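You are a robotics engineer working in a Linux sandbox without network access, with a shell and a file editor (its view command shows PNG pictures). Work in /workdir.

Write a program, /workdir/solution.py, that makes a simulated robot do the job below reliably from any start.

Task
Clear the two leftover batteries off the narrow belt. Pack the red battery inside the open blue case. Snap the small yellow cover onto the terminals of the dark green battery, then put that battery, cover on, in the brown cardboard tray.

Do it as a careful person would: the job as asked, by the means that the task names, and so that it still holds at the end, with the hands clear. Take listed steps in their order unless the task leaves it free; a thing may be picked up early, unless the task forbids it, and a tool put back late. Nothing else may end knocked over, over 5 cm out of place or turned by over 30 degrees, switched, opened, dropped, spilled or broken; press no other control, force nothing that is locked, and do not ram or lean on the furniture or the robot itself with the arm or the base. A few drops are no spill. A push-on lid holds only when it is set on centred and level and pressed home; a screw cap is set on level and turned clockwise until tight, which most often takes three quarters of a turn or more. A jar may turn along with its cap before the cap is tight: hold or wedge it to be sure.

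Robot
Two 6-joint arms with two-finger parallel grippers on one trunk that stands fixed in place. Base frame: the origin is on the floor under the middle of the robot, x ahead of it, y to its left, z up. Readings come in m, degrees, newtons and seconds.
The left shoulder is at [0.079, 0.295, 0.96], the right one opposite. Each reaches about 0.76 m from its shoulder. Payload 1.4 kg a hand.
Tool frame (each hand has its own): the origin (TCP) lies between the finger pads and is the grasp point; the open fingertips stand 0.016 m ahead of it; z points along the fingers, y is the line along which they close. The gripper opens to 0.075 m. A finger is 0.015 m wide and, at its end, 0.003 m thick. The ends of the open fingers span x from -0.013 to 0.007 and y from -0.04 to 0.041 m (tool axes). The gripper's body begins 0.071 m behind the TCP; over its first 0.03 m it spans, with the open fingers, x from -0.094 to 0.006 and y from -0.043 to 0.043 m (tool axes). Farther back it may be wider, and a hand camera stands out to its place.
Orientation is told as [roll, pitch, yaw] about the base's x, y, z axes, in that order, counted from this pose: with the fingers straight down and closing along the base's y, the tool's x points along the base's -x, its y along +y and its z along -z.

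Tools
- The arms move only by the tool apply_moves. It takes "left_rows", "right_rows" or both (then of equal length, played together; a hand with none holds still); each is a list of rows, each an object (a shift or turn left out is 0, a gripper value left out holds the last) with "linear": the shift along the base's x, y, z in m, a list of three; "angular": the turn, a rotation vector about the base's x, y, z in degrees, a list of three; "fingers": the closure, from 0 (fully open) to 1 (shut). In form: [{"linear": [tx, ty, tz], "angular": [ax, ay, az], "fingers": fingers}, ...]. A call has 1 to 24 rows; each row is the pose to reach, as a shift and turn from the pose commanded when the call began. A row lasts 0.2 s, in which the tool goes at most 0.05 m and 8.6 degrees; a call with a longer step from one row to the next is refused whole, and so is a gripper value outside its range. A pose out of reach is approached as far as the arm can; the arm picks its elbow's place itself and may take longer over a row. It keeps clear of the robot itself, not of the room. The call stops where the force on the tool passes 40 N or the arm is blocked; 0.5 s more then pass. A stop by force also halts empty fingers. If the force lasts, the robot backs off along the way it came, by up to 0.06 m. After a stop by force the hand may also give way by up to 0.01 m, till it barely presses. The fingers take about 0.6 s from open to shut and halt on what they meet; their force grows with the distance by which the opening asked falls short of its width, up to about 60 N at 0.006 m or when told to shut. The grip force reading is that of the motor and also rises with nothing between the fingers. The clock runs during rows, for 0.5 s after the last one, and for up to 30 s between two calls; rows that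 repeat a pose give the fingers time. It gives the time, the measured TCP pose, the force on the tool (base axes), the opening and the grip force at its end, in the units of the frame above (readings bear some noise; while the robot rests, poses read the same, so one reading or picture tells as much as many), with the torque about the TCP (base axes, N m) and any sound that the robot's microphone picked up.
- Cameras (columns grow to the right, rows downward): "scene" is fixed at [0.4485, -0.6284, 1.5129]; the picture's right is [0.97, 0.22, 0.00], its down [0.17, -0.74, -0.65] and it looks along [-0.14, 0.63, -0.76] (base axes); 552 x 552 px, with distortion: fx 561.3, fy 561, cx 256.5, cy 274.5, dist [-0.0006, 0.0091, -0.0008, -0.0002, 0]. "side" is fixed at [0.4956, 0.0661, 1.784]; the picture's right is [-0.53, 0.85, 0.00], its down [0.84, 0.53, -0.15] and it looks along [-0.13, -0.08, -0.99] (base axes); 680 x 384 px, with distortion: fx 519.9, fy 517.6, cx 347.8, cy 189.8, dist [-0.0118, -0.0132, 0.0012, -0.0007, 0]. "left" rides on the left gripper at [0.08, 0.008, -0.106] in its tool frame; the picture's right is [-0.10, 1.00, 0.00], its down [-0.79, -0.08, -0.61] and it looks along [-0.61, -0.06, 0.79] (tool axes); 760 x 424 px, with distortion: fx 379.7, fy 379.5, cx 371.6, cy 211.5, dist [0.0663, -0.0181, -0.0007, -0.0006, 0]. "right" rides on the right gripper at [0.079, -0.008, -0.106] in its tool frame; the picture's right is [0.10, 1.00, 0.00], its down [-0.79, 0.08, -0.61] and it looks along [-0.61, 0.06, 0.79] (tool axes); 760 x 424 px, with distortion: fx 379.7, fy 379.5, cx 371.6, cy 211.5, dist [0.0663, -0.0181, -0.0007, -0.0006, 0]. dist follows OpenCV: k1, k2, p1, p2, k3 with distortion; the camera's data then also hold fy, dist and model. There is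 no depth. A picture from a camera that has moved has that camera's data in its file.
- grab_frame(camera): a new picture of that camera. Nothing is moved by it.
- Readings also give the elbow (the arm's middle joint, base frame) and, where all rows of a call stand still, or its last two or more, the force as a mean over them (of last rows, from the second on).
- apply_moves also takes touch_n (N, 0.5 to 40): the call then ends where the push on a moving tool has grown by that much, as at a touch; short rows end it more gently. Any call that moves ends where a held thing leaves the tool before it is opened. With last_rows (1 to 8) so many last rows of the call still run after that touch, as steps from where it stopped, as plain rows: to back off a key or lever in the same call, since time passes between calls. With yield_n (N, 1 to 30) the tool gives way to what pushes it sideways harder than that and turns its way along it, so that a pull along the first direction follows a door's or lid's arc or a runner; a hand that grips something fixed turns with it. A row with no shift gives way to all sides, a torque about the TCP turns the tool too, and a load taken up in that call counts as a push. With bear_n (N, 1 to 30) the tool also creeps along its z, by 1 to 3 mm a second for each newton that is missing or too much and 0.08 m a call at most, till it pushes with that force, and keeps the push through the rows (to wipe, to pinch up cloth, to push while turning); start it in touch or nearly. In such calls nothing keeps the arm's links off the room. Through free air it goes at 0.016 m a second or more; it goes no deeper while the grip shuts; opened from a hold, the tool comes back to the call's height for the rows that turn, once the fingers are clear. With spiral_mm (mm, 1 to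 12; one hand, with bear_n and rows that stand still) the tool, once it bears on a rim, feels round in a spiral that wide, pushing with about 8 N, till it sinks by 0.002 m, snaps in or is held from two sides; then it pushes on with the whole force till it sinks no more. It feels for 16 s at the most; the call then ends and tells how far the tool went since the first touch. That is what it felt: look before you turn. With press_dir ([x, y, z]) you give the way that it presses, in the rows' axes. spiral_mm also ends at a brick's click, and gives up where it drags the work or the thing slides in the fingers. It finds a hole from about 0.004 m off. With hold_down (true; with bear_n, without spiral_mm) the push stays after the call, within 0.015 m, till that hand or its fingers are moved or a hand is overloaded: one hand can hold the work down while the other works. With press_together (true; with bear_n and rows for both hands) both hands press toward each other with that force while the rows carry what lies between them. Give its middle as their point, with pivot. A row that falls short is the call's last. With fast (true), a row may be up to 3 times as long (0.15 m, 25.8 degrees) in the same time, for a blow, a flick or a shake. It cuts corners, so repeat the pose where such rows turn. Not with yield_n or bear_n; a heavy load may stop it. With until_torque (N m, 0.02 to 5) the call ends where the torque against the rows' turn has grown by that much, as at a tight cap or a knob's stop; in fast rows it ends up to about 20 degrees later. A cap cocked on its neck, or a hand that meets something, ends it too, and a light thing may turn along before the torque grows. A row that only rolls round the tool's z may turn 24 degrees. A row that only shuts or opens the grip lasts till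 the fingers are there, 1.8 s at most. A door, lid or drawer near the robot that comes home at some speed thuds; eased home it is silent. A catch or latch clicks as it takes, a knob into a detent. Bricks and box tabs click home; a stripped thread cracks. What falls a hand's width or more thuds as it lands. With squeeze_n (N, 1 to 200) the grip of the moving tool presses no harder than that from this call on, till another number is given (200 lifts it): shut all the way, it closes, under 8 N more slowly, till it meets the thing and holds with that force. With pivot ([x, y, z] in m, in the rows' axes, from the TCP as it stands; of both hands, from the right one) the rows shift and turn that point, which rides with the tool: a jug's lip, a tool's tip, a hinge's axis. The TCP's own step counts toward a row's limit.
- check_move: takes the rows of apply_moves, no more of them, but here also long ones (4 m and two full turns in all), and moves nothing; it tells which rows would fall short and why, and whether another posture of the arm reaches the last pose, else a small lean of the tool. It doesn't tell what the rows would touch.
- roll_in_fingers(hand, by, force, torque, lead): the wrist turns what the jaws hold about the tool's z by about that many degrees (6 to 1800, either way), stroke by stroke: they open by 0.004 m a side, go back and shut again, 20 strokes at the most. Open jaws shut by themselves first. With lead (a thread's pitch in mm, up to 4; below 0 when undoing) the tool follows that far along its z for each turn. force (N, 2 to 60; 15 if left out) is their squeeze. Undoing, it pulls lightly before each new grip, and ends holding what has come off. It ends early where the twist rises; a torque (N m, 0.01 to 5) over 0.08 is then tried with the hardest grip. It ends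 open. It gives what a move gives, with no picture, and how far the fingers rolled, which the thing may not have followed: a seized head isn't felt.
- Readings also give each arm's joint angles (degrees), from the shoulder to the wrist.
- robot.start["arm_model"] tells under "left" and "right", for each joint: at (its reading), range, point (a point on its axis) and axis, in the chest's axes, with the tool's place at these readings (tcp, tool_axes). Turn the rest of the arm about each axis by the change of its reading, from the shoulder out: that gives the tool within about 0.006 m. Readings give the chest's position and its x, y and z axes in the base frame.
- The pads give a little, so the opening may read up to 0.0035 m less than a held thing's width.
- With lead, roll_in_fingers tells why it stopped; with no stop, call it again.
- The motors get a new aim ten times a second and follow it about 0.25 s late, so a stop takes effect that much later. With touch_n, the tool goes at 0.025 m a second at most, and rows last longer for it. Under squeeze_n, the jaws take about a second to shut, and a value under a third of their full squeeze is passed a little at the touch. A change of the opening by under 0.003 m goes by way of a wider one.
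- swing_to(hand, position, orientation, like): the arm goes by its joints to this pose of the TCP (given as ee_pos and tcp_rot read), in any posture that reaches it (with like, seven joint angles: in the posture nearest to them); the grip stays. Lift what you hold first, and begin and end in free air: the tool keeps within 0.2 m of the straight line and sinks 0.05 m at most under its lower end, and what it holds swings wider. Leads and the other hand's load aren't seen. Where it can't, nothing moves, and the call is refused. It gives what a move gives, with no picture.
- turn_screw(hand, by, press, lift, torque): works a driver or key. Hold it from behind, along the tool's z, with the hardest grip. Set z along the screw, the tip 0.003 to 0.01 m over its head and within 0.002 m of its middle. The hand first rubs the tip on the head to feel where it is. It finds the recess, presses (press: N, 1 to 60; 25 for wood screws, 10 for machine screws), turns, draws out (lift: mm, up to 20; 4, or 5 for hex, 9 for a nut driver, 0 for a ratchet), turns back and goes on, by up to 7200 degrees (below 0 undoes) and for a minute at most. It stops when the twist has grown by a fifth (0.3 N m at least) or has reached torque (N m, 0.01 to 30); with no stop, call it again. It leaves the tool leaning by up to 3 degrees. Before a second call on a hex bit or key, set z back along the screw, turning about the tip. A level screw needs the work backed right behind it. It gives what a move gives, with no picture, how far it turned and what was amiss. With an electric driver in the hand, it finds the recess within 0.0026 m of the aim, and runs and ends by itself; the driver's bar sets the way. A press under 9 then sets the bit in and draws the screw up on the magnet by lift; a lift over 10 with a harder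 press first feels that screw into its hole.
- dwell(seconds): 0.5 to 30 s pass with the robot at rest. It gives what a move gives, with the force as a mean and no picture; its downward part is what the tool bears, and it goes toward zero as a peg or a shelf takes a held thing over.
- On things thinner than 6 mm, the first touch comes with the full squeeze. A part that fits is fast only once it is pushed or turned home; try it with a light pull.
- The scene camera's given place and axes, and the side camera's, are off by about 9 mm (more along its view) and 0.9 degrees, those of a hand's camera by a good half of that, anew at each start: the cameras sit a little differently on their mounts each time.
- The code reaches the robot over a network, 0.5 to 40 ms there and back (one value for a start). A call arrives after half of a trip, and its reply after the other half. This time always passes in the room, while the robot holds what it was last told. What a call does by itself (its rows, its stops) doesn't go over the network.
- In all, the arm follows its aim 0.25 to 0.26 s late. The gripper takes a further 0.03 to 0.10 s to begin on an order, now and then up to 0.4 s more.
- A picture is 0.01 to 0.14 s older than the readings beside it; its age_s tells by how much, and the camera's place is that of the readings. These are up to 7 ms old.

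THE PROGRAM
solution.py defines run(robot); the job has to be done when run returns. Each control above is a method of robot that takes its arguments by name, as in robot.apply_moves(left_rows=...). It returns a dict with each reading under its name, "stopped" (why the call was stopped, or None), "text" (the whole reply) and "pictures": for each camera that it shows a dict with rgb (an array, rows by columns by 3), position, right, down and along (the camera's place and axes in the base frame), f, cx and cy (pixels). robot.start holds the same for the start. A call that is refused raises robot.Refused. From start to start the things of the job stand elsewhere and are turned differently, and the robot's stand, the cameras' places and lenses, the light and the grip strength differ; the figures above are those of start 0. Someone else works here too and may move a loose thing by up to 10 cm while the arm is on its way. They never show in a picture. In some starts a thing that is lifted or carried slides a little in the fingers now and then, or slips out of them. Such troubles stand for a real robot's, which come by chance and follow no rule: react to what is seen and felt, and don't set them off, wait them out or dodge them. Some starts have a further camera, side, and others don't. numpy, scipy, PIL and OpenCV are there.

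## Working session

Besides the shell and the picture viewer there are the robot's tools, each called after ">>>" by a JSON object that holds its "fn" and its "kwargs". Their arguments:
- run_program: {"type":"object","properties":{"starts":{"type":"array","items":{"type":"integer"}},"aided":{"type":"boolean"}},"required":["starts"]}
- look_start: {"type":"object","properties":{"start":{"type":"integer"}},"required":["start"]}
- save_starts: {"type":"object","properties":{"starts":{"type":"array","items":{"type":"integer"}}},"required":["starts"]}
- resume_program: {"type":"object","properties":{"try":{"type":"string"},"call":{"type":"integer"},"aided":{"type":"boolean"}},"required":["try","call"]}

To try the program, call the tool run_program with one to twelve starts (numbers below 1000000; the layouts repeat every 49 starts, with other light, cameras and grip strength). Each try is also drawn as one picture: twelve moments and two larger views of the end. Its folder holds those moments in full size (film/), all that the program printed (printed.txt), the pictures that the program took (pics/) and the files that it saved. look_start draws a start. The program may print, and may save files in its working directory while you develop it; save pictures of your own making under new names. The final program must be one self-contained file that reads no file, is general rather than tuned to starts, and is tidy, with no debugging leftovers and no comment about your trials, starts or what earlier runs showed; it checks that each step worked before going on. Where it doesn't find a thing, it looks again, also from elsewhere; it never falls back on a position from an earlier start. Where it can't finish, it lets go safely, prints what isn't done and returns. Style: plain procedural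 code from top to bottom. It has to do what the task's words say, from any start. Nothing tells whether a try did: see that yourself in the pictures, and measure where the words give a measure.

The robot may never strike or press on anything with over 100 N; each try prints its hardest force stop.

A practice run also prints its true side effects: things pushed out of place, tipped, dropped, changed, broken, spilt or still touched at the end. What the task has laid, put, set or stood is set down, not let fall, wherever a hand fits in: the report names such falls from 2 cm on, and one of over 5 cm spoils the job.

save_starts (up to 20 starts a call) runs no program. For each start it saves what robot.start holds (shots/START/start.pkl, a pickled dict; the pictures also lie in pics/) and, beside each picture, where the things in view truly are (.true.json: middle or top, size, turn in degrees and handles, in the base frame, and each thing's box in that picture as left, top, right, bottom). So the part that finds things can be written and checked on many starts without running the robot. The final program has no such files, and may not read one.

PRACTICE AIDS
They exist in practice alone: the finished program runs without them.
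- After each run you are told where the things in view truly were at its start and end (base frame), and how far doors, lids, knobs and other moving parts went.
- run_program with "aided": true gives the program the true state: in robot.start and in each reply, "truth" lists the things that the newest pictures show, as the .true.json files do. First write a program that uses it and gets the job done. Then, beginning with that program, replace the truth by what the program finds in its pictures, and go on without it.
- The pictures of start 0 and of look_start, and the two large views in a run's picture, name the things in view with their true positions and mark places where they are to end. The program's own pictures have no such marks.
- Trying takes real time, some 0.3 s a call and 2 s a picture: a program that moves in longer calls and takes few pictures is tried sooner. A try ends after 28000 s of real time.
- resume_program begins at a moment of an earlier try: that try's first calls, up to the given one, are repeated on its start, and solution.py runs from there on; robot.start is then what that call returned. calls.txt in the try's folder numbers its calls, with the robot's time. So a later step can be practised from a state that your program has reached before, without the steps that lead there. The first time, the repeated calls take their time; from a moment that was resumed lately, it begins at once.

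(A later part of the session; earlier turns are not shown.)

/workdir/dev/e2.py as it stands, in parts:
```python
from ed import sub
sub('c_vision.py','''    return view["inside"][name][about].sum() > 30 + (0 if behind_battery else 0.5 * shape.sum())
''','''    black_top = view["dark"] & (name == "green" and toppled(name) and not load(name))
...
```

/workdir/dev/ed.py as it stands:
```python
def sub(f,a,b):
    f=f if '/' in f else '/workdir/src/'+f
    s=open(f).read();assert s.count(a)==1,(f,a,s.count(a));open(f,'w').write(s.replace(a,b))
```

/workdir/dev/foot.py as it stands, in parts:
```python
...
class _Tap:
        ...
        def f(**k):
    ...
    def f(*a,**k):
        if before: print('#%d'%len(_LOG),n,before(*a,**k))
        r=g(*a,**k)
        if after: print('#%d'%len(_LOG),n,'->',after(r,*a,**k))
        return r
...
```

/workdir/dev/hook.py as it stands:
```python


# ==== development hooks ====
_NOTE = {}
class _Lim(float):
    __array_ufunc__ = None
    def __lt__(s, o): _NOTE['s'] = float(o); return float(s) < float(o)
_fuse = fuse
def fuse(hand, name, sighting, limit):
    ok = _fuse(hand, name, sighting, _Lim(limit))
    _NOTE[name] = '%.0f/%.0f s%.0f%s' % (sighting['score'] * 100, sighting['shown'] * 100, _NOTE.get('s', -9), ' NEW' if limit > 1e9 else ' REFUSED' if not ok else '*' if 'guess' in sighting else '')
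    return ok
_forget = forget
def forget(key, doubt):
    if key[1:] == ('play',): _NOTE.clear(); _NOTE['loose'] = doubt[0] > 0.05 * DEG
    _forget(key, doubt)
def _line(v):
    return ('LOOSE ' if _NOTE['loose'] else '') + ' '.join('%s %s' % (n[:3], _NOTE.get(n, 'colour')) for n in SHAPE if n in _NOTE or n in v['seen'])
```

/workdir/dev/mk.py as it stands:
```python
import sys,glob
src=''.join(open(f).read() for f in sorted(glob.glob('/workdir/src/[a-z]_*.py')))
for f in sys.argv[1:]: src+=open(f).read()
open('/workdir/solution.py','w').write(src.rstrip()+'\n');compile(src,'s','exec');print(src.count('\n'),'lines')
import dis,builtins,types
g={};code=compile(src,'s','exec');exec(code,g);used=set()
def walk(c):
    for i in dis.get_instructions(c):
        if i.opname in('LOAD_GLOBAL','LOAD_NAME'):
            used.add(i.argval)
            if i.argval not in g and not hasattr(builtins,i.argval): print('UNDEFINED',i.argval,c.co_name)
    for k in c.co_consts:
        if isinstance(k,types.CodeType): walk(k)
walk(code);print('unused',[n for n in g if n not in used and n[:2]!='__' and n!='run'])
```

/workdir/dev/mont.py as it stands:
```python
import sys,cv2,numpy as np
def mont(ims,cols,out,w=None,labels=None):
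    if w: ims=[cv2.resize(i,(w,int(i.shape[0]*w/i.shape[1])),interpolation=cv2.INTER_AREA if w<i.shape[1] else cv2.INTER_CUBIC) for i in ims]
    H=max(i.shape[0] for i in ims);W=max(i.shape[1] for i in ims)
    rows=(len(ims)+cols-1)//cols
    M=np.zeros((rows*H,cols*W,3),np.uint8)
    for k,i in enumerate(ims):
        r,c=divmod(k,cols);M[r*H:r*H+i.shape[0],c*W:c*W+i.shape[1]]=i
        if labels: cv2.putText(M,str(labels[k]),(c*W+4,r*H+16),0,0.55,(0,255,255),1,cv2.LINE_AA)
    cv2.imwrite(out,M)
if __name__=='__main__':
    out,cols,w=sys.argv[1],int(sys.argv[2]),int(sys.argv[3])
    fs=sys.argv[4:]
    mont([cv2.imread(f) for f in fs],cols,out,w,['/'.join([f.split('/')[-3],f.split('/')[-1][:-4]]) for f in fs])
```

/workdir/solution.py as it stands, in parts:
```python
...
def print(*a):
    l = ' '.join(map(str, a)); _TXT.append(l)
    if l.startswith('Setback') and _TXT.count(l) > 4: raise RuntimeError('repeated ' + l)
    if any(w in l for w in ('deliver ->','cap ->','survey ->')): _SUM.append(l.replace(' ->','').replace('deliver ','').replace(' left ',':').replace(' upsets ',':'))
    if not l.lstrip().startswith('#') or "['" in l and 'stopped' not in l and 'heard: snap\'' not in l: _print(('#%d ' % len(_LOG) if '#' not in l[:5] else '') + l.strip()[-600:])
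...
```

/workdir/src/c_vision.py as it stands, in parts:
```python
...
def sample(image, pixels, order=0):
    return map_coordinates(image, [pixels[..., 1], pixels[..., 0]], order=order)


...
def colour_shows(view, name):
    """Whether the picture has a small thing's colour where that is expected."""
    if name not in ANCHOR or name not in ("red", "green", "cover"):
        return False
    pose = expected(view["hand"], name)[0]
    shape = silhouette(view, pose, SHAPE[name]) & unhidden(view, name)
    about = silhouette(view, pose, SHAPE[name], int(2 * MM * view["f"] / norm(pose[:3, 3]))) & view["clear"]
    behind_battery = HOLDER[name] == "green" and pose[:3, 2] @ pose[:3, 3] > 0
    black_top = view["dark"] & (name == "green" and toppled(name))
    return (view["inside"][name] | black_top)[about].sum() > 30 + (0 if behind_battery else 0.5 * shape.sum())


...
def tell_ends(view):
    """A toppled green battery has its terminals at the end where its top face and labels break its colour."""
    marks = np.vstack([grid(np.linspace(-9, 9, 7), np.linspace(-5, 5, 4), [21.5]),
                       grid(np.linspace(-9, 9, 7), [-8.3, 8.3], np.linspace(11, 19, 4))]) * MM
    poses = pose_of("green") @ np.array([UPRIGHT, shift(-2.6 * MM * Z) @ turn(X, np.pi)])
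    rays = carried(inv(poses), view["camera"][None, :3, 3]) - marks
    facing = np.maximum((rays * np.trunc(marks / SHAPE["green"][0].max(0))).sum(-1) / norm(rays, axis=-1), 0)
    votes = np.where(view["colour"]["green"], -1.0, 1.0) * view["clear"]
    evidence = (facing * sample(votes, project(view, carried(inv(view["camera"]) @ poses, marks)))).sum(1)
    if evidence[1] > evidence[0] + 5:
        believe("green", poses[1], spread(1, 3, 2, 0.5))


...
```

View /workdir/dev/m.png

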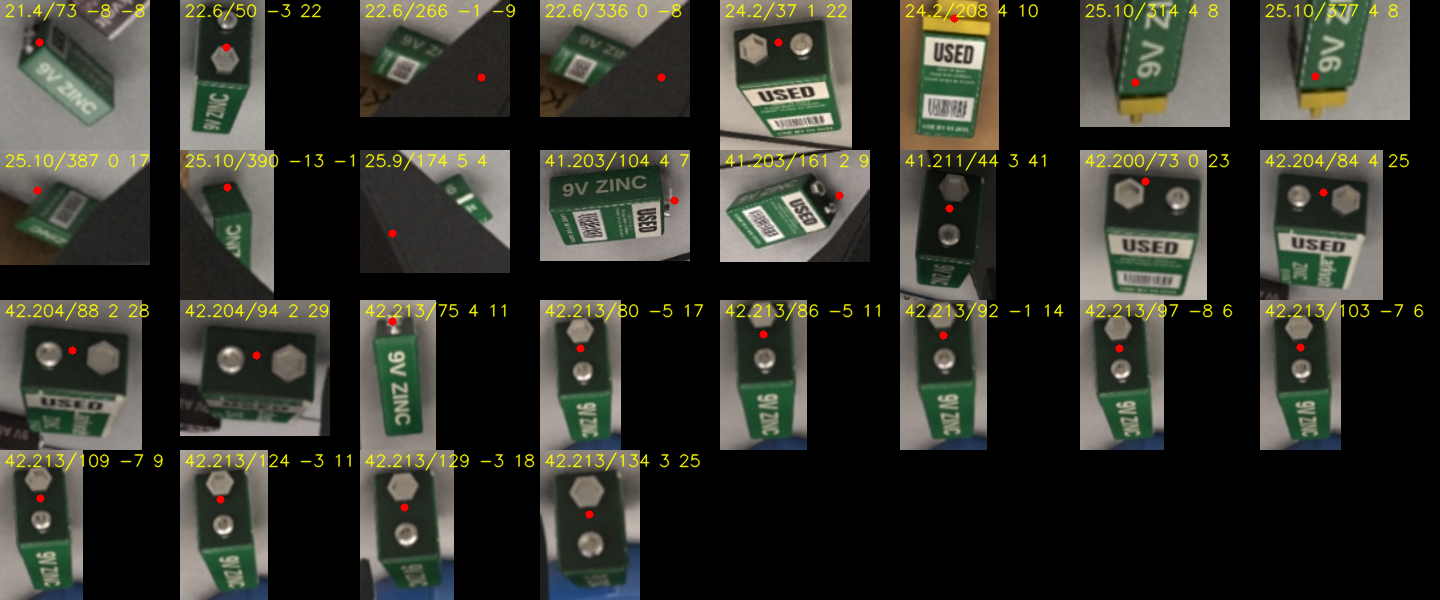

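```bash
cd /workdir/dev; python3 - <<'E'
from ed import sub
sub('c_vision.py','np.linspace(-5, 5, 4), [21.5]','np.linspace(-4, 4, 4), [21.5]')
sub('c_vision.py','np.where(view["colour"]["green"], -1.0, 1.0)','np.where(view["colour"]["green"], -1.0, 2.0)')
sub('c_vision.py','evidence[1] > evidence[0] + 5','evidence[1] > evidence[0] + 10')
sub('c_vision.py','"""A toppled green battery has its terminals at the end where its top face and labels break its colour."""','"""The top of a toppled green battery is the end at which terminals and labels break its colour."""')
sub('c_vision.py','    black_top = view','    dark_end = view')
sub('c_vision.py','| black_top)','| dark_end)')
E
python3 mk.py; cd ..; cp -r src src_backup9; cp solution.py solution_final2.py; awk 'length>120' solution.py; grep -n "open(\|pickle\|truth\|import \|print(" solution.py; python3 -c "
import random;r=random.SystemRandom();ls=r.sample(range(49),36);print([49*r.randrange(2000,20000)+l for l in ls])"
```

```text
1540 lines
unused []
7:import re
9:import cv2
10:import numpy as np
11:from numpy.linalg import inv, norm
12:from scipy.ndimage import distance_transform_edt, gaussian_filter1d, map_coordinates
13:from scipy.spatial.transform import Rotation
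1526:            print("Setback:", setback)
1537:            print("Setback:", setback)
1540:        print("Not done:", words)
[131986, 583735, 954727, 614631, 764472, 510128, 369095, 814921, 148026, 214834, 257195, 735178, 747508, 859279, 719230, 553447, 315252, 160775, 815233, 508468, 117754, 662508, 178414, 566629, 561064, 549338, 838665, 482295, 216521, 630946, 426389, 695718, 348558, 728664, 818570, 564219]
```

>>> {"fn": "run_program", "kwargs": {"starts": [131986,583735,954727,614631,764472,510128,369095,814921,148026,214834,257195,735178]}}

```text
start 131986: the program ran to its end; ended at 198 s after 156 calls; force stops 0; side effects: none; picture: runs/043_start131986/film.png
truly, at the start (base frame, m): block battery middle [0.541, 0.229, 0.744], turned 150.0 degrees; blue battery case top [0.533, 0.338, 0.738], turned 143.0 degrees; used battery middle [0.536, -0.042, 0.759], turned 123.0 degrees; shipping tray top [0.514, -0.326, 0.74], turned 64.0 degrees; terminal cover middle [0.47, -0.05, 0.741], turned -90.0 degrees; battery case middle [0.533, 0.338, 0.748], turned 143.0 degrees; shipping tray middle [0.514, -0.326, 0.771], turned 64.0 degrees
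truly, at the end (base frame, m): block battery middle [0.531, 0.339, 0.748], turned -134.0 degrees; blue battery case top [0.533, 0.338, 0.738], turned 143.0 degrees; used battery middle [0.513, -0.325, 0.764], turned 67.0 degrees; shipping tray top [0.514, -0.326, 0.74], turned 64.0 degrees; terminal cover middle [0.513, -0.325, 0.791], turned -113.0 degrees; shipping tray middle [0.514, -0.326, 0.771], turned 64.0 degrees; battery case middle [0.533, 0.338, 0.748], turned 143.0 degrees
truly, parts that move: infeed mode selector turns from -35 (shut) to 35 (open) degrees: -35 at the start, -35 to -35 on the way, -35 at the end; infeed start button slides from 0 (shut) to 3 (open) mm: -0 at the start, -0 to -0 on the way, -0 at the end

start 583735: the program ran to its end; ended at 175 s after 136 calls; force stops 0; side effects: none; picture: runs/043_start583735/film.png
truly, at the start (base frame, m): block battery middle [0.483, 0.108, 0.744], turned 94.0 degrees; blue battery case top [0.503, 0.231, 0.738], turned 73.0 degrees; used battery middle [0.532, -0.007, 0.759], turned -30.0 degrees; shipping tray top [0.508, -0.272, 0.74], turned 107.0 degrees; terminal cover middle [0.47, -0.1, 0.741], turned -90.0 degrees; shipping tray middle [0.508, -0.272, 0.771], turned 107.0 degrees; battery case middle [0.503, 0.231, 0.748], turned 73.0 degrees
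truly, at the end (base frame, m): block battery middle [0.505, 0.238, 0.748], turned 166.0 degrees; blue battery case top [0.503, 0.231, 0.738], turned 73.0 degrees; used battery middle [0.506, -0.272, 0.764], turned 20.0 degrees; shipping tray top [0.508, -0.272, 0.74], turned 107.0 degrees; terminal cover middle [0.506, -0.272, 0.791], turned 20.0 degrees; shipping tray middle [0.508, -0.272, 0.771], turned 107.0 degrees; battery case middle [0.503, 0.231, 0.748], turned 73.0 degrees
truly, parts that move: infeed mode selector turns from -35 (shut) to 35 (open) degrees: -35 at the start, -35 to -35 on the way, -35 at the end; infeed start button slides from 0 (shut) to 3 (open) mm: -0 at the start, -0 to -0 on the way, -0 at the end; infeed emergency stop slides from 0 (shut) to 6 (open) mm: 0 at the start, 0 to 0 on the way, 0 at the end

start 954727: the program ran to its end; ended at 203 s after 161 calls; force stops 0; side effects: none; picture: runs/043_start954727/film.png
truly, at the start (base frame, m): block battery middle [0.534, 0.175, 0.744], turned 97.0 degrees; blue battery case top [0.53, 0.314, 0.738], turned -115.0 degrees; used battery middle [0.577, -0.105, 0.759], turned -4.0 degrees; shipping tray top [0.542, -0.249, 0.74], turned -2.0 degrees; terminal cover middle [0.52, -0.1, 0.741], turned -90.0 degrees; battery case middle [0.53, 0.314, 0.748], turned -115.0 degrees; shipping tray middle [0.542, -0.249, 0.771], turned -2.0 degrees
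truly, at the end (base frame, m): block battery middle [0.526, 0.317, 0.748], turned 158.0 degrees; blue battery case top [0.53, 0.314, 0.738], turned -115.0 degrees; used battery middle [0.54, -0.251, 0.764], turned -3.0 degrees; shipping tray top [0.542, -0.249, 0.74], turned -2.0 degrees; terminal cover middle [0.54, -0.251, 0.791], turned 177.0 degrees; battery case middle [0.53, 0.314, 0.748], turned -115.0 degrees; shipping tray middle [0.542, -0.249, 0.771], turned -2.0 degrees
truly, parts that move: infeed mode selector turns from -35 (shut) to 35 (open) degrees: -35 at the start, -35 to -35 on the way, -35 at the end; infeed start button slides from 0 (shut) to 3 (open) mm: -0 at the start, -0 to -0 on the way, -0 at the end; infeed emergency stop slides from 0 (shut) to 6 (open) mm: 0 at the start, 0 to 0 on the way, 0 at the end; infeed main switch turns from 0 (shut) to 90 (open) degrees: 90 at the start, 90 to 90 on the way, 90 at the end

start 614631: the program ran to its end; ended at 261 s after 200 calls; force stops 0; side effects: none; picture: runs/043_start614631/film.png
truly, at the start (base frame, m): block battery middle [0.46, 0.071, 0.744], turned -62.0 degrees; blue battery case top [0.46, 0.249, 0.739], turned -68.0 degrees; used battery middle [0.509, -0.004, 0.759], turned 137.0 degrees; shipping tray top [0.53, -0.327, 0.739], turned -87.0 degrees; terminal cover middle [0.47, -0.1, 0.741], turned -90.0 degrees; battery case middle [0.46, 0.249, 0.749], turned -68.0 degrees; shipping tray middle [0.53, -0.327, 0.77], turned -87.0 degrees
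truly, at the end (base frame, m): block battery middle [0.461, 0.248, 0.748], turned 28.0 degrees; blue battery case top [0.46, 0.249, 0.739], turned -68.0 degrees; used battery middle [0.528, -0.328, 0.763], turned -172.0 degrees; shipping tray top [0.53, -0.327, 0.739], turned -87.0 degrees; terminal cover middle [0.528, -0.328, 0.791], turned 8.0 degrees; battery case middle [0.46, 0.249, 0.749], turned -68.0 degrees; shipping tray middle [0.53, -0.327, 0.77], turned -87.0 degrees
truly, parts that move: infeed mode selector turns from -35 (shut) to 35 (open) degrees: -35 at the start, -35 to -35 on the way, -35 at the end; infeed start button slides from 0 (shut) to 3 (open) mm: -0 at the start, -0 to -0 on the way, -0 at the end; infeed emergency stop slides from 0 (shut) to 6 (open) mm: 0 at the start, 0 to 0 on the way, 0 at the end; infeed main switch turns from 0 (shut) to 90 (open) degrees: 90 at the start, 90 to 90 on the way, 90 at the end
Setback: the red battery is not where it was
Setback: stopped in row 1 (left hand): the held thing left the tool; the commanded pose is now the measured one

start 764472: the program ran to its end; ended at 154 s after 124 calls; force stops 0; side effects: none; picture: runs/043_start764472/film.png
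truly, at the start (base frame, m): block battery middle [0.449, 0.221, 0.744], turned 164.0 degrees; blue battery case top [0.443, 0.323, 0.738], turned -161.0 degrees; used battery middle [0.399, 0.05, 0.759], turned 44.0 degrees; shipping tray top [0.456, -0.314, 0.739], turned -86.0 degrees; terminal cover middle [0.42, -0.1, 0.741], turned -90.0 degrees; shipping tray middle [0.456, -0.314, 0.77], turned -86.0 degrees; battery case middle [0.443, 0.323, 0.748], turned -161.0 degrees; tape measure middle [0.65, 0.184, 0.768], turned -90.0 degrees
truly, at the end (base frame, m): block battery middle [0.445, 0.329, 0.748], turned 112.0 degrees; blue battery case top [0.443, 0.323, 0.738], turned -161.0 degrees; used battery middle [0.454, -0.314, 0.763], turned -84.0 degrees; shipping tray top [0.456, -0.314, 0.739], turned -86.0 degrees; terminal cover middle [0.454, -0.314, 0.791], turned 96.0 degrees; shipping tray middle [0.456, -0.314, 0.77], turned -86.0 degrees; battery case middle [0.443, 0.323, 0.748], turned -161.0 degrees
truly, parts that move: infeed mode selector turns from -35 (shut) to 35 (open) degrees: -35 at the start, -35 to -35 on the way, -35 at the end; infeed start button slides from 0 (shut) to 3 (open) mm: -0 at the start, -0 to -0 on the way, -0 at the end; infeed emergency stop slides from 0 (shut) to 6 (open) mm: 0 at the start, 0 to 0 on the way, 0 at the end; infeed main switch turns from 0 (shut) to 90 (open) degrees: 90 at the start, 90 to 90 on the way, 90 at the end

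start 510128: the program ran to its end; ended at 210 s after 162 calls; force stops 0; side effects: none; picture: runs/043_start510128/film.png
truly, at the start (base frame, m): block battery middle [0.435, 0.055, 0.744], turned 68.0 degrees; blue battery case top [0.492, 0.283, 0.738], turned -19.0 degrees; used battery middle [0.432, 0.111, 0.759], turned -35.0 degrees; shipping tray top [0.454, -0.298, 0.74], turned -162.0 degrees; terminal cover middle [0.42, -0.1, 0.741], turned -90.0 degrees; battery case middle [0.492, 0.283, 0.748], turned -19.0 degrees; shipping tray middle [0.454, -0.298, 0.771], turned -162.0 degrees; tape measure middle [0.65, 0.21, 0.768], turned -90.0 degrees
truly, at the end (base frame, m): block battery middle [0.49, 0.284, 0.748], turned -108.0 degrees; blue battery case top [0.492, 0.283, 0.738], turned -18.0 degrees; used battery middle [0.454, -0.298, 0.764], turned -162.0 degrees; shipping tray top [0.454, -0.298, 0.74], turned -162.0 degrees; terminal cover middle [0.454, -0.298, 0.791], turned -162.0 degrees; shipping tray middle [0.454, -0.298, 0.771], turned -162.0 degrees; battery case middle [0.492, 0.283, 0.748], turned -18.0 degrees; tape measure middle [0.65, 0.21, 0.768], turned -90.0 degrees
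truly, parts that move: infeed start button slides from 0 (shut) to 3 (open) mm: -0 at the start, -0 to -0 on the way, -0 at the end; infeed mode selector turns from -35 (shut) to 35 (open) degrees: -35 at the start, -35 to -35 on the way, -35 at the end; infeed emergency stop slides from 0 (shut) to 6 (open) mm: 0 at the start, 0 to 0 on the way, 0 at the end; infeed main switch turns from 0 (shut) to 90 (open) degrees: 90 at the start, 90 to 90 on the way, 90 at the end

start 369095: the program ran to its end; ended at 153 s after 121 calls; force stops 0; side effects: none; picture: runs/043_start369095/film.png
truly, at the start (base frame, m): block battery middle [0.442, 0.135, 0.744], turned 95.0 degrees; blue battery case top [0.459, 0.239, 0.738], turned 89.0 degrees; used battery middle [0.554, -0.118, 0.759], turned 143.0 degrees; shipping tray top [0.507, -0.354, 0.74], turned -159.0 degrees; terminal cover middle [0.47, -0.15, 0.741], turned -90.0 degrees; shipping tray middle [0.507, -0.354, 0.771], turned -159.0 degrees; battery case middle [0.459, 0.239, 0.748], turned 89.0 degrees
truly, at the end (base frame, m): block battery middle [0.46, 0.241, 0.748], turned -177.0 degrees; blue battery case top [0.459, 0.239, 0.738], turned 89.0 degrees; used battery middle [0.506, -0.355, 0.764], turned -161.0 degrees; shipping tray top [0.507, -0.354, 0.74], turned -159.0 degrees; terminal cover middle [0.506, -0.355, 0.791], turned -161.0 degrees; shipping tray middle [0.507, -0.354, 0.771], turned -159.0 degrees; battery case middle [0.459, 0.239, 0.748], turned 89.0 degrees
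truly, parts that move: infeed mode selector turns from -35 (shut) to 35 (open) degrees: -35 at the start, -35 to -35 on the way, -35 at the end; infeed start button slides from 0 (shut) to 3 (open) mm: -0 at the start, -0 to -0 on the way, -0 at the end; infeed emergency stop slides from 0 (shut) to 6 (open) mm: 0 at the start, 0 to 0 on the way, 0 at the end; infeed main switch turns from 0 (shut) to 90 (open) degrees: 90 at the start, 90 to 90 on the way, 90 at the end

start 814921: the program ran to its end; ended at 165 s after 123 calls; force stops 0; side effects: none; picture: runs/043_start814921/film.png
truly, at the start (base frame, m): block battery middle [0.463, 0.248, 0.744], turned 139.0 degrees; blue battery case top [0.486, 0.353, 0.739], turned -169.0 degrees; used battery middle [0.556, 0.117, 0.759], turned -164.0 degrees; shipping tray top [0.505, -0.204, 0.74], turned 111.0 degrees; terminal cover middle [0.47, -0.05, 0.741], turned -90.0 degrees; battery case middle [0.486, 0.353, 0.748], turned -169.0 degrees; shipping tray middle [0.505, -0.204, 0.771], turned 111.0 degrees
truly, at the end (base frame, m): block battery middle [0.486, 0.355, 0.748], turned 102.0 degrees; blue battery case top [0.486, 0.353, 0.738], turned -169.0 degrees; used battery middle [0.503, -0.206, 0.764], turned 118.0 degrees; shipping tray top [0.505, -0.204, 0.74], turned 111.0 degrees; battery case middle [0.486, 0.353, 0.748], turned -169.0 degrees; terminal cover middle [0.503, -0.206, 0.791], turned -62.0 degrees; shipping tray middle [0.505, -0.204, 0.771], turned 111.0 degrees
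truly, parts that move: infeed mode selector turns from -35 (shut) to 35 (open) degrees: -35 at the start, -35 to -35 on the way, -35 at the end; infeed start button slides from 0 (shut) to 3 (open) mm: -0 at the start, -0 to -0 on the way, -0 at the end; infeed emergency stop slides from 0 (shut) to 6 (open) mm: 0 at the start, 0 to 0 on the way, 0 at the end; infeed main switch turns from 0 (shut) to 90 (open) degrees: 90 at the start, 90 to 90 on the way, 90 at the end

start 148026: the program ran to its end; ended at 454 s after 360 calls; force stops 0; side effects: none; picture: runs/043_start148026/film.png
truly, at the start (base frame, m): block battery middle [0.513, 0.189, 0.744], turned -160.0 degrees; blue battery case top [0.579, 0.353, 0.738], turned 122.0 degrees; used battery middle [0.485, 0.087, 0.759], turned -137.0 degrees; shipping tray top [0.561, -0.259, 0.739], turned 86.0 degrees; terminal cover middle [0.52, -0.05, 0.741], turned -90.0 degrees; shipping tray middle [0.561, -0.259, 0.77], turned 86.0 degrees; battery case middle [0.579, 0.353, 0.748], turned 122.0 degrees
truly, at the end (base frame, m): block battery middle [0.582, 0.351, 0.748], turned -151.0 degrees; blue battery case top [0.579, 0.353, 0.738], turned 122.0 degrees; used battery middle [0.564, -0.26, 0.763], turned 170.0 degrees; shipping tray top [0.561, -0.259, 0.739], turned 86.0 degrees; terminal cover middle [0.564, -0.26, 0.791], turned 170.0 degrees; shipping tray middle [0.561, -0.259, 0.77], turned 86.0 degrees; battery case middle [0.579, 0.353, 0.748], turned 122.0 degrees
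truly, parts that move: infeed mode selector turns from -35 (shut) to 35 (open) degrees: -35 at the start, -35 to -35 on the way, -35 at the end; infeed start button slides from 0 (shut) to 3 (open) mm: -0 at the start, -0 to -0 on the way, -0 at the end; infeed emergency stop slides from 0 (shut) to 6 (open) mm: 0 at the start, 0 to 0 on the way, 0 at the end; infeed main switch turns from 0 (shut) to 90 (open) degrees: 90 at the start, 90 to 90 on the way, 90 at the end
Setback: stopped in row 8 (left hand): the held thing left the tool; the commanded pose is now the measured one

start 214834: the program ran to its end; ended at 163 s after 128 calls; force stops 0; side effects: none; picture: runs/043_start214834/film.png
truly, at the start (base frame, m): block battery middle [0.518, 0.058, 0.744], turned 135.0 degrees; blue battery case top [0.494, 0.304, 0.738], turned 167.0 degrees; used battery middle [0.387, 0.096, 0.759], turned 158.0 degrees; shipping tray top [0.453, -0.33, 0.74], turned 62.0 degrees; terminal cover middle [0.42, -0.05, 0.741], turned -90.0 degrees; battery case middle [0.494, 0.304, 0.748], turned 167.0 degrees; shipping tray middle [0.453, -0.33, 0.771], turned 62.0 degrees
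truly, at the end (base frame, m): block battery middle [0.491, 0.305, 0.748], turned -101.0 degrees; blue battery case top [0.494, 0.304, 0.738], turned 167.0 degrees; used battery middle [0.453, -0.331, 0.764], turned 59.0 degrees; shipping tray top [0.453, -0.33, 0.74], turned 62.0 degrees; terminal cover middle [0.453, -0.331, 0.791], turned -122.0 degrees; shipping tray middle [0.453, -0.33, 0.771], turned 62.0 degrees; battery case middle [0.494, 0.304, 0.748], turned 167.0 degrees
truly, parts that move: infeed start button slides from 0 (shut) to 3 (open) mm: -0 at the start, -0 to -0 on the way, -0 at the end; infeed emergency stop slides from 0 (shut) to 6 (open) mm: 0 at the start, 0 to 0 on the way, 0 at the end

start 257195: the program ran to its end; ended at 169 s after 129 calls; force stops 0; side effects: none; picture: runs/043_start257195/film.png
truly, at the start (base frame, m): block battery middle [0.616, 0.137, 0.744], turned 79.0 degrees; blue battery case top [0.511, 0.299, 0.738], turned 95.0 degrees; used battery middle [0.483, -0.08, 0.759], turned 92.0 degrees; shipping tray top [0.545, -0.269, 0.74], turned 108.0 degrees; terminal cover middle [0.52, -0.1, 0.741], turned -90.0 degrees; shipping tray middle [0.545, -0.269, 0.771], turned 108.0 degrees; battery case middle [0.511, 0.299, 0.748], turned 95.0 degrees
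truly, at the end (base frame, m): block battery middle [0.514, 0.283, 0.748], turned 100.0 degrees; blue battery case top [0.511, 0.299, 0.738], turned 95.0 degrees; used battery middle [0.545, -0.271, 0.764], turned 29.0 degrees; shipping tray top [0.545, -0.269, 0.74], turned 108.0 degrees; terminal cover middle [0.545, -0.271, 0.791], turned -152.0 degrees; battery case middle [0.511, 0.299, 0.748], turned 95.0 degrees; shipping tray middle [0.545, -0.269, 0.771], turned 108.0 degrees
truly, parts that move: infeed mode selector turns from -35 (shut) to 35 (open) degrees: -35 at the start, -35 to -35 on the way, -35 at the end; infeed start button slides from 0 (shut) to 3 (open) mm: -0 at the start, -0 to -0 on the way, -0 at the end; infeed emergency stop slides from 0 (shut) to 6 (open) mm: 0 at the start, 0 to 0 on the way, 0 at the end; infeed main switch turns from 0 (shut) to 90 (open) degrees: 90 at the start, 90 to 90 on the way, 90 at the end

start 735178: the program ran to its end; ended at 183 s after 135 calls; force stops 0; side effects: none; picture: runs/043_start735178/film.png
truly, at the start (base frame, m): block battery middle [0.52, 0.006, 0.744], turned -146.0 degrees; blue battery case top [0.518, 0.28, 0.738], turned -134.0 degrees; used battery middle [0.436, 0.107, 0.759], turned 174.0 degrees; shipping tray top [0.503, -0.231, 0.74], turned 0.0 degrees; terminal cover middle [0.47, -0.1, 0.741], turned -90.0 degrees; battery case middle [0.518, 0.28, 0.748], turned -134.0 degrees; shipping tray middle [0.503, -0.231, 0.771], turned 0.0 degrees
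truly, at the end (base frame, m): block battery middle [0.51, 0.267, 0.748], turned 130.0 degrees; blue battery case top [0.518, 0.28, 0.738], turned -134.0 degrees; used battery middle [0.506, -0.227, 0.764], turned -96.0 degrees; shipping tray top [0.503, -0.231, 0.74], turned 0.0 degrees; terminal cover middle [0.506, -0.227, 0.791], turned 84.0 degrees; shipping tray middle [0.503, -0.231, 0.771], turned 0.0 degrees; battery case middle [0.518, 0.28, 0.748], turned -134.0 degrees
truly, parts that move: infeed start button slides from 0 (shut) to 3 (open) mm: -0 at the start, -0 to -0 on the way, -0 at the end; infeed mode selector turns from -35 (shut) to 35 (open) degrees: -35 at the start, -35 to -35 on the way, -35 at the end; infeed emergency stop slides from 0 (shut) to 6 (open) mm: 0 at the start, 0 to 0 on the way, 0 at the end; infeed main switch turns from 0 (shut) to 90 (open) degrees: 90 at the start, 90 to 90 on the way, 90 at the end
Setback: the red battery is not where it was
```

View /workdir/runs/043_start148026/film.png

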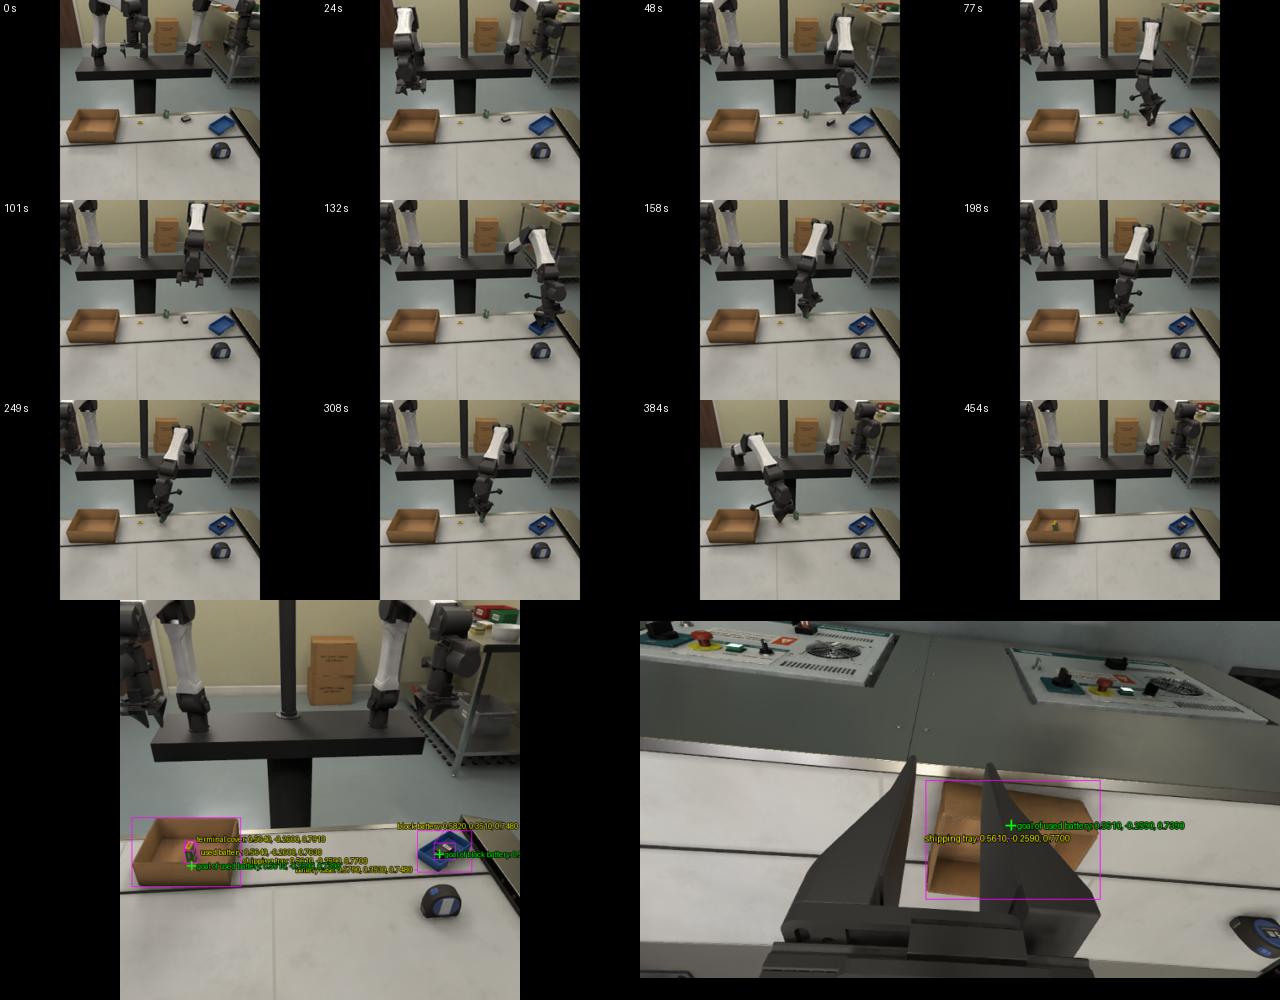

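```bash
cd /workdir/runs/043_start148026; ls . film; head -5 calls.txt | cut -c1-200; grep -n "left the tool\|dwell\|swing" calls.txt | cut -c1-200; grep -c . calls.txt; grep -n "squeeze" calls.txt | cut -c1-110 | head -50; echo; grep -n "dwell\|swing" ../043_start614631/calls.txt | cut -c1-120
```

```text
.:
calls.txt
film
film.png
pics
printed.txt
solution.py

film:
00_0s.png
01_24s.png
02_48s.png
03_77s.png
04_101s.png
05_132s.png
06_158s.png
07_198s.png
08_249s.png
09_308s.png
10_384s.png
11_454s.png
1 3.3 s apply_moves
2 6.1 s apply_moves
3 6.1 s grab_frame
4 9.3 s apply_moves
5 9.3 s grab_frame
32:32 49.2 s dwell
35:35 53.1 s dwell
36:36 53.9 s swing_to
360

13:13 22.4 s dwell
34:34 48.0 s dwell
37:37 51.9 s dwell
38:38 52.6 s swing_to
```

```bash
cd /workdir/dev; python3 - <<'E'
import glob,cv2
from mont import mont
d='/workdir/runs/043_start148026'
fs=sorted(glob.glob(d+'/pics/*.png'),key=lambda f:int(f.split('/')[-1].split('_')[0]))
fs=[f for f in fs if not f.split('/')[-1].startswith('000_')]
G=[l.split() for l in open(d+'/calls.txt') if 'grab' in l]
fs=fs[len(fs)-len(G):]
sel=[(f,g) for f,g in zip(fs,G) if 145<float(g[1])<385]
print(len(fs),len(sel))
mont([cv2.resize(cv2.imread(f),(228,127),interpolation=cv2.INTER_AREA) for f,g in sel],7,'/workdir/dev/m.png',None,['#%s %ss'%(g[0],g[1]) for f,g in sel])
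E
```

```text
77 40
```

View /workdir/dev/m.png

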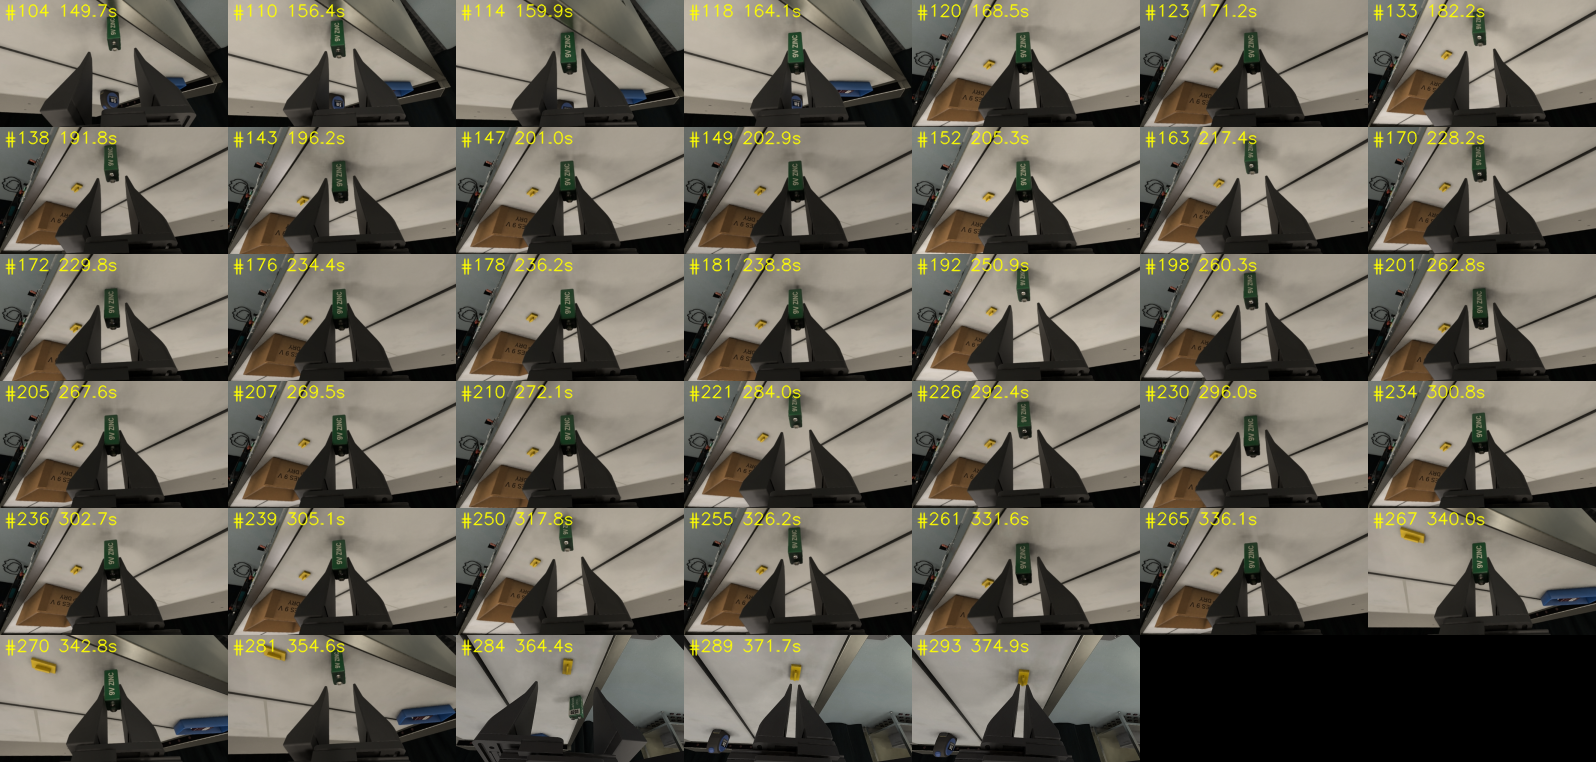

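```bash
cd /workdir/dev; python3 mk.py hook.py foot.py; cat plan.py | head -60; ls ../shots | wc -l
```

```text
1613 lines
unused ['_N']
# plan costs on the true layouts
from lib import *
S=module();S.begin(start(0))
def setup(s):
    S.begin(start(0));T=truth(s)
    for n,t in T.items():
        if n in NAMES:
            m=NAMES[n];yaw=t.get('turn',t.get('yaw'))
            R=S.turn(S.Z,np.radians(yaw))@(S.turn(S.Z,np.pi/2)@S.FLAT if m=='red' else np.eye(4))
            S.believe(m,S.resting(m,S.shift(t['centre'])@R,S.BELT_Z),S.standing_doubt(m))
    S.believe('gap',S.shift([T['terminal cover']['centre'][0]+.13,0,.7366]),S.standing_doubt('gap'))
def _p(T): return '(h%.0f t%.0f)'%(np.degrees(np.arctan2(-T[0,1],T[1,1])),-np.degrees(np.arcsin(T[2,0])))
if __name__=='__main__':
  print(truth(0)['block battery'])
  for s in range(40):
    setup(s);o=[]
    if 'case' in S.ANCHOR:
        g=S.berths('red',S.levelled(S.pose_of('red')));r=S.best_grip('red',S.body_grips,*g)
        w=S.body_grips('red',S.pose_of('red'));l=(S.handling(g[0],*w,S.free_space('red'),S.LET_GO['red'])+g[1][:,None]).min((0,1))
        o.append('red %.1f w%.0f leave %.1f/%.1f'%(r[0],r[3]*1e3,l[w[1]<.03].min(),l[w[1]>.03].min()))
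    o.append('cover take %.1f cap %.1f'%(S.taking_cost('cover',S.rib_grips('cover',0),S.free_space('cover','green')).min(),S.capping_cost(S.pose_of('green'))[0]))
    print(s,*o,end=' | ' if s%2==0 else '\n')
80
```

>>> {"fn": "run_program", "kwargs": {"starts": [148026], "aided": true}}

```text
start 148026: the program ran to its end; ended at 203 s after 163 calls; force stops 0; side effects: none; picture: runs/044_start148026/film.png
truly, at the start (base frame, m): block battery middle [0.513, 0.189, 0.744], turned -160.0 degrees; blue battery case top [0.579, 0.353, 0.738], turned 122.0 degrees; used battery middle [0.485, 0.087, 0.759], turned -137.0 degrees; shipping tray top [0.561, -0.259, 0.739], turned 86.0 degrees; terminal cover middle [0.52, -0.05, 0.741], turned -90.0 degrees; shipping tray middle [0.561, -0.259, 0.77], turned 86.0 degrees; battery case middle [0.579, 0.353, 0.748], turned 122.0 degrees
truly, at the end (base frame, m): block battery middle [0.576, 0.355, 0.748], turned -140.0 degrees; blue battery case top [0.579, 0.353, 0.738], turned 122.0 degrees; used battery middle [0.561, -0.259, 0.763], turned 82.0 degrees; shipping tray top [0.561, -0.259, 0.739], turned 86.0 degrees; terminal cover middle [0.561, -0.259, 0.791], turned 81.0 degrees; shipping tray middle [0.561, -0.259, 0.77], turned 86.0 degrees; battery case middle [0.579, 0.353, 0.748], turned 122.0 degrees
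truly, parts that move: infeed mode selector turns from -35 (shut) to 35 (open) degrees: -35 at the start, -35 to -35 on the way, -35 at the end; infeed start button slides from 0 (shut) to 3 (open) mm: -0 at the start, -0 to -0 on the way, -0 at the end; infeed emergency stop slides from 0 (shut) to 6 (open) mm: 0 at the start, 0 to 0 on the way, 0 at the end; infeed main switch turns from 0 (shut) to 90 (open) degrees: 90 at the start, 90 to 90 on the way, 90 at the end
#10 survey:0 #43 red:2 #77 cap:2 #131 cap:1 #162 green:0 | calls 163 pics 34 cpu 24
```

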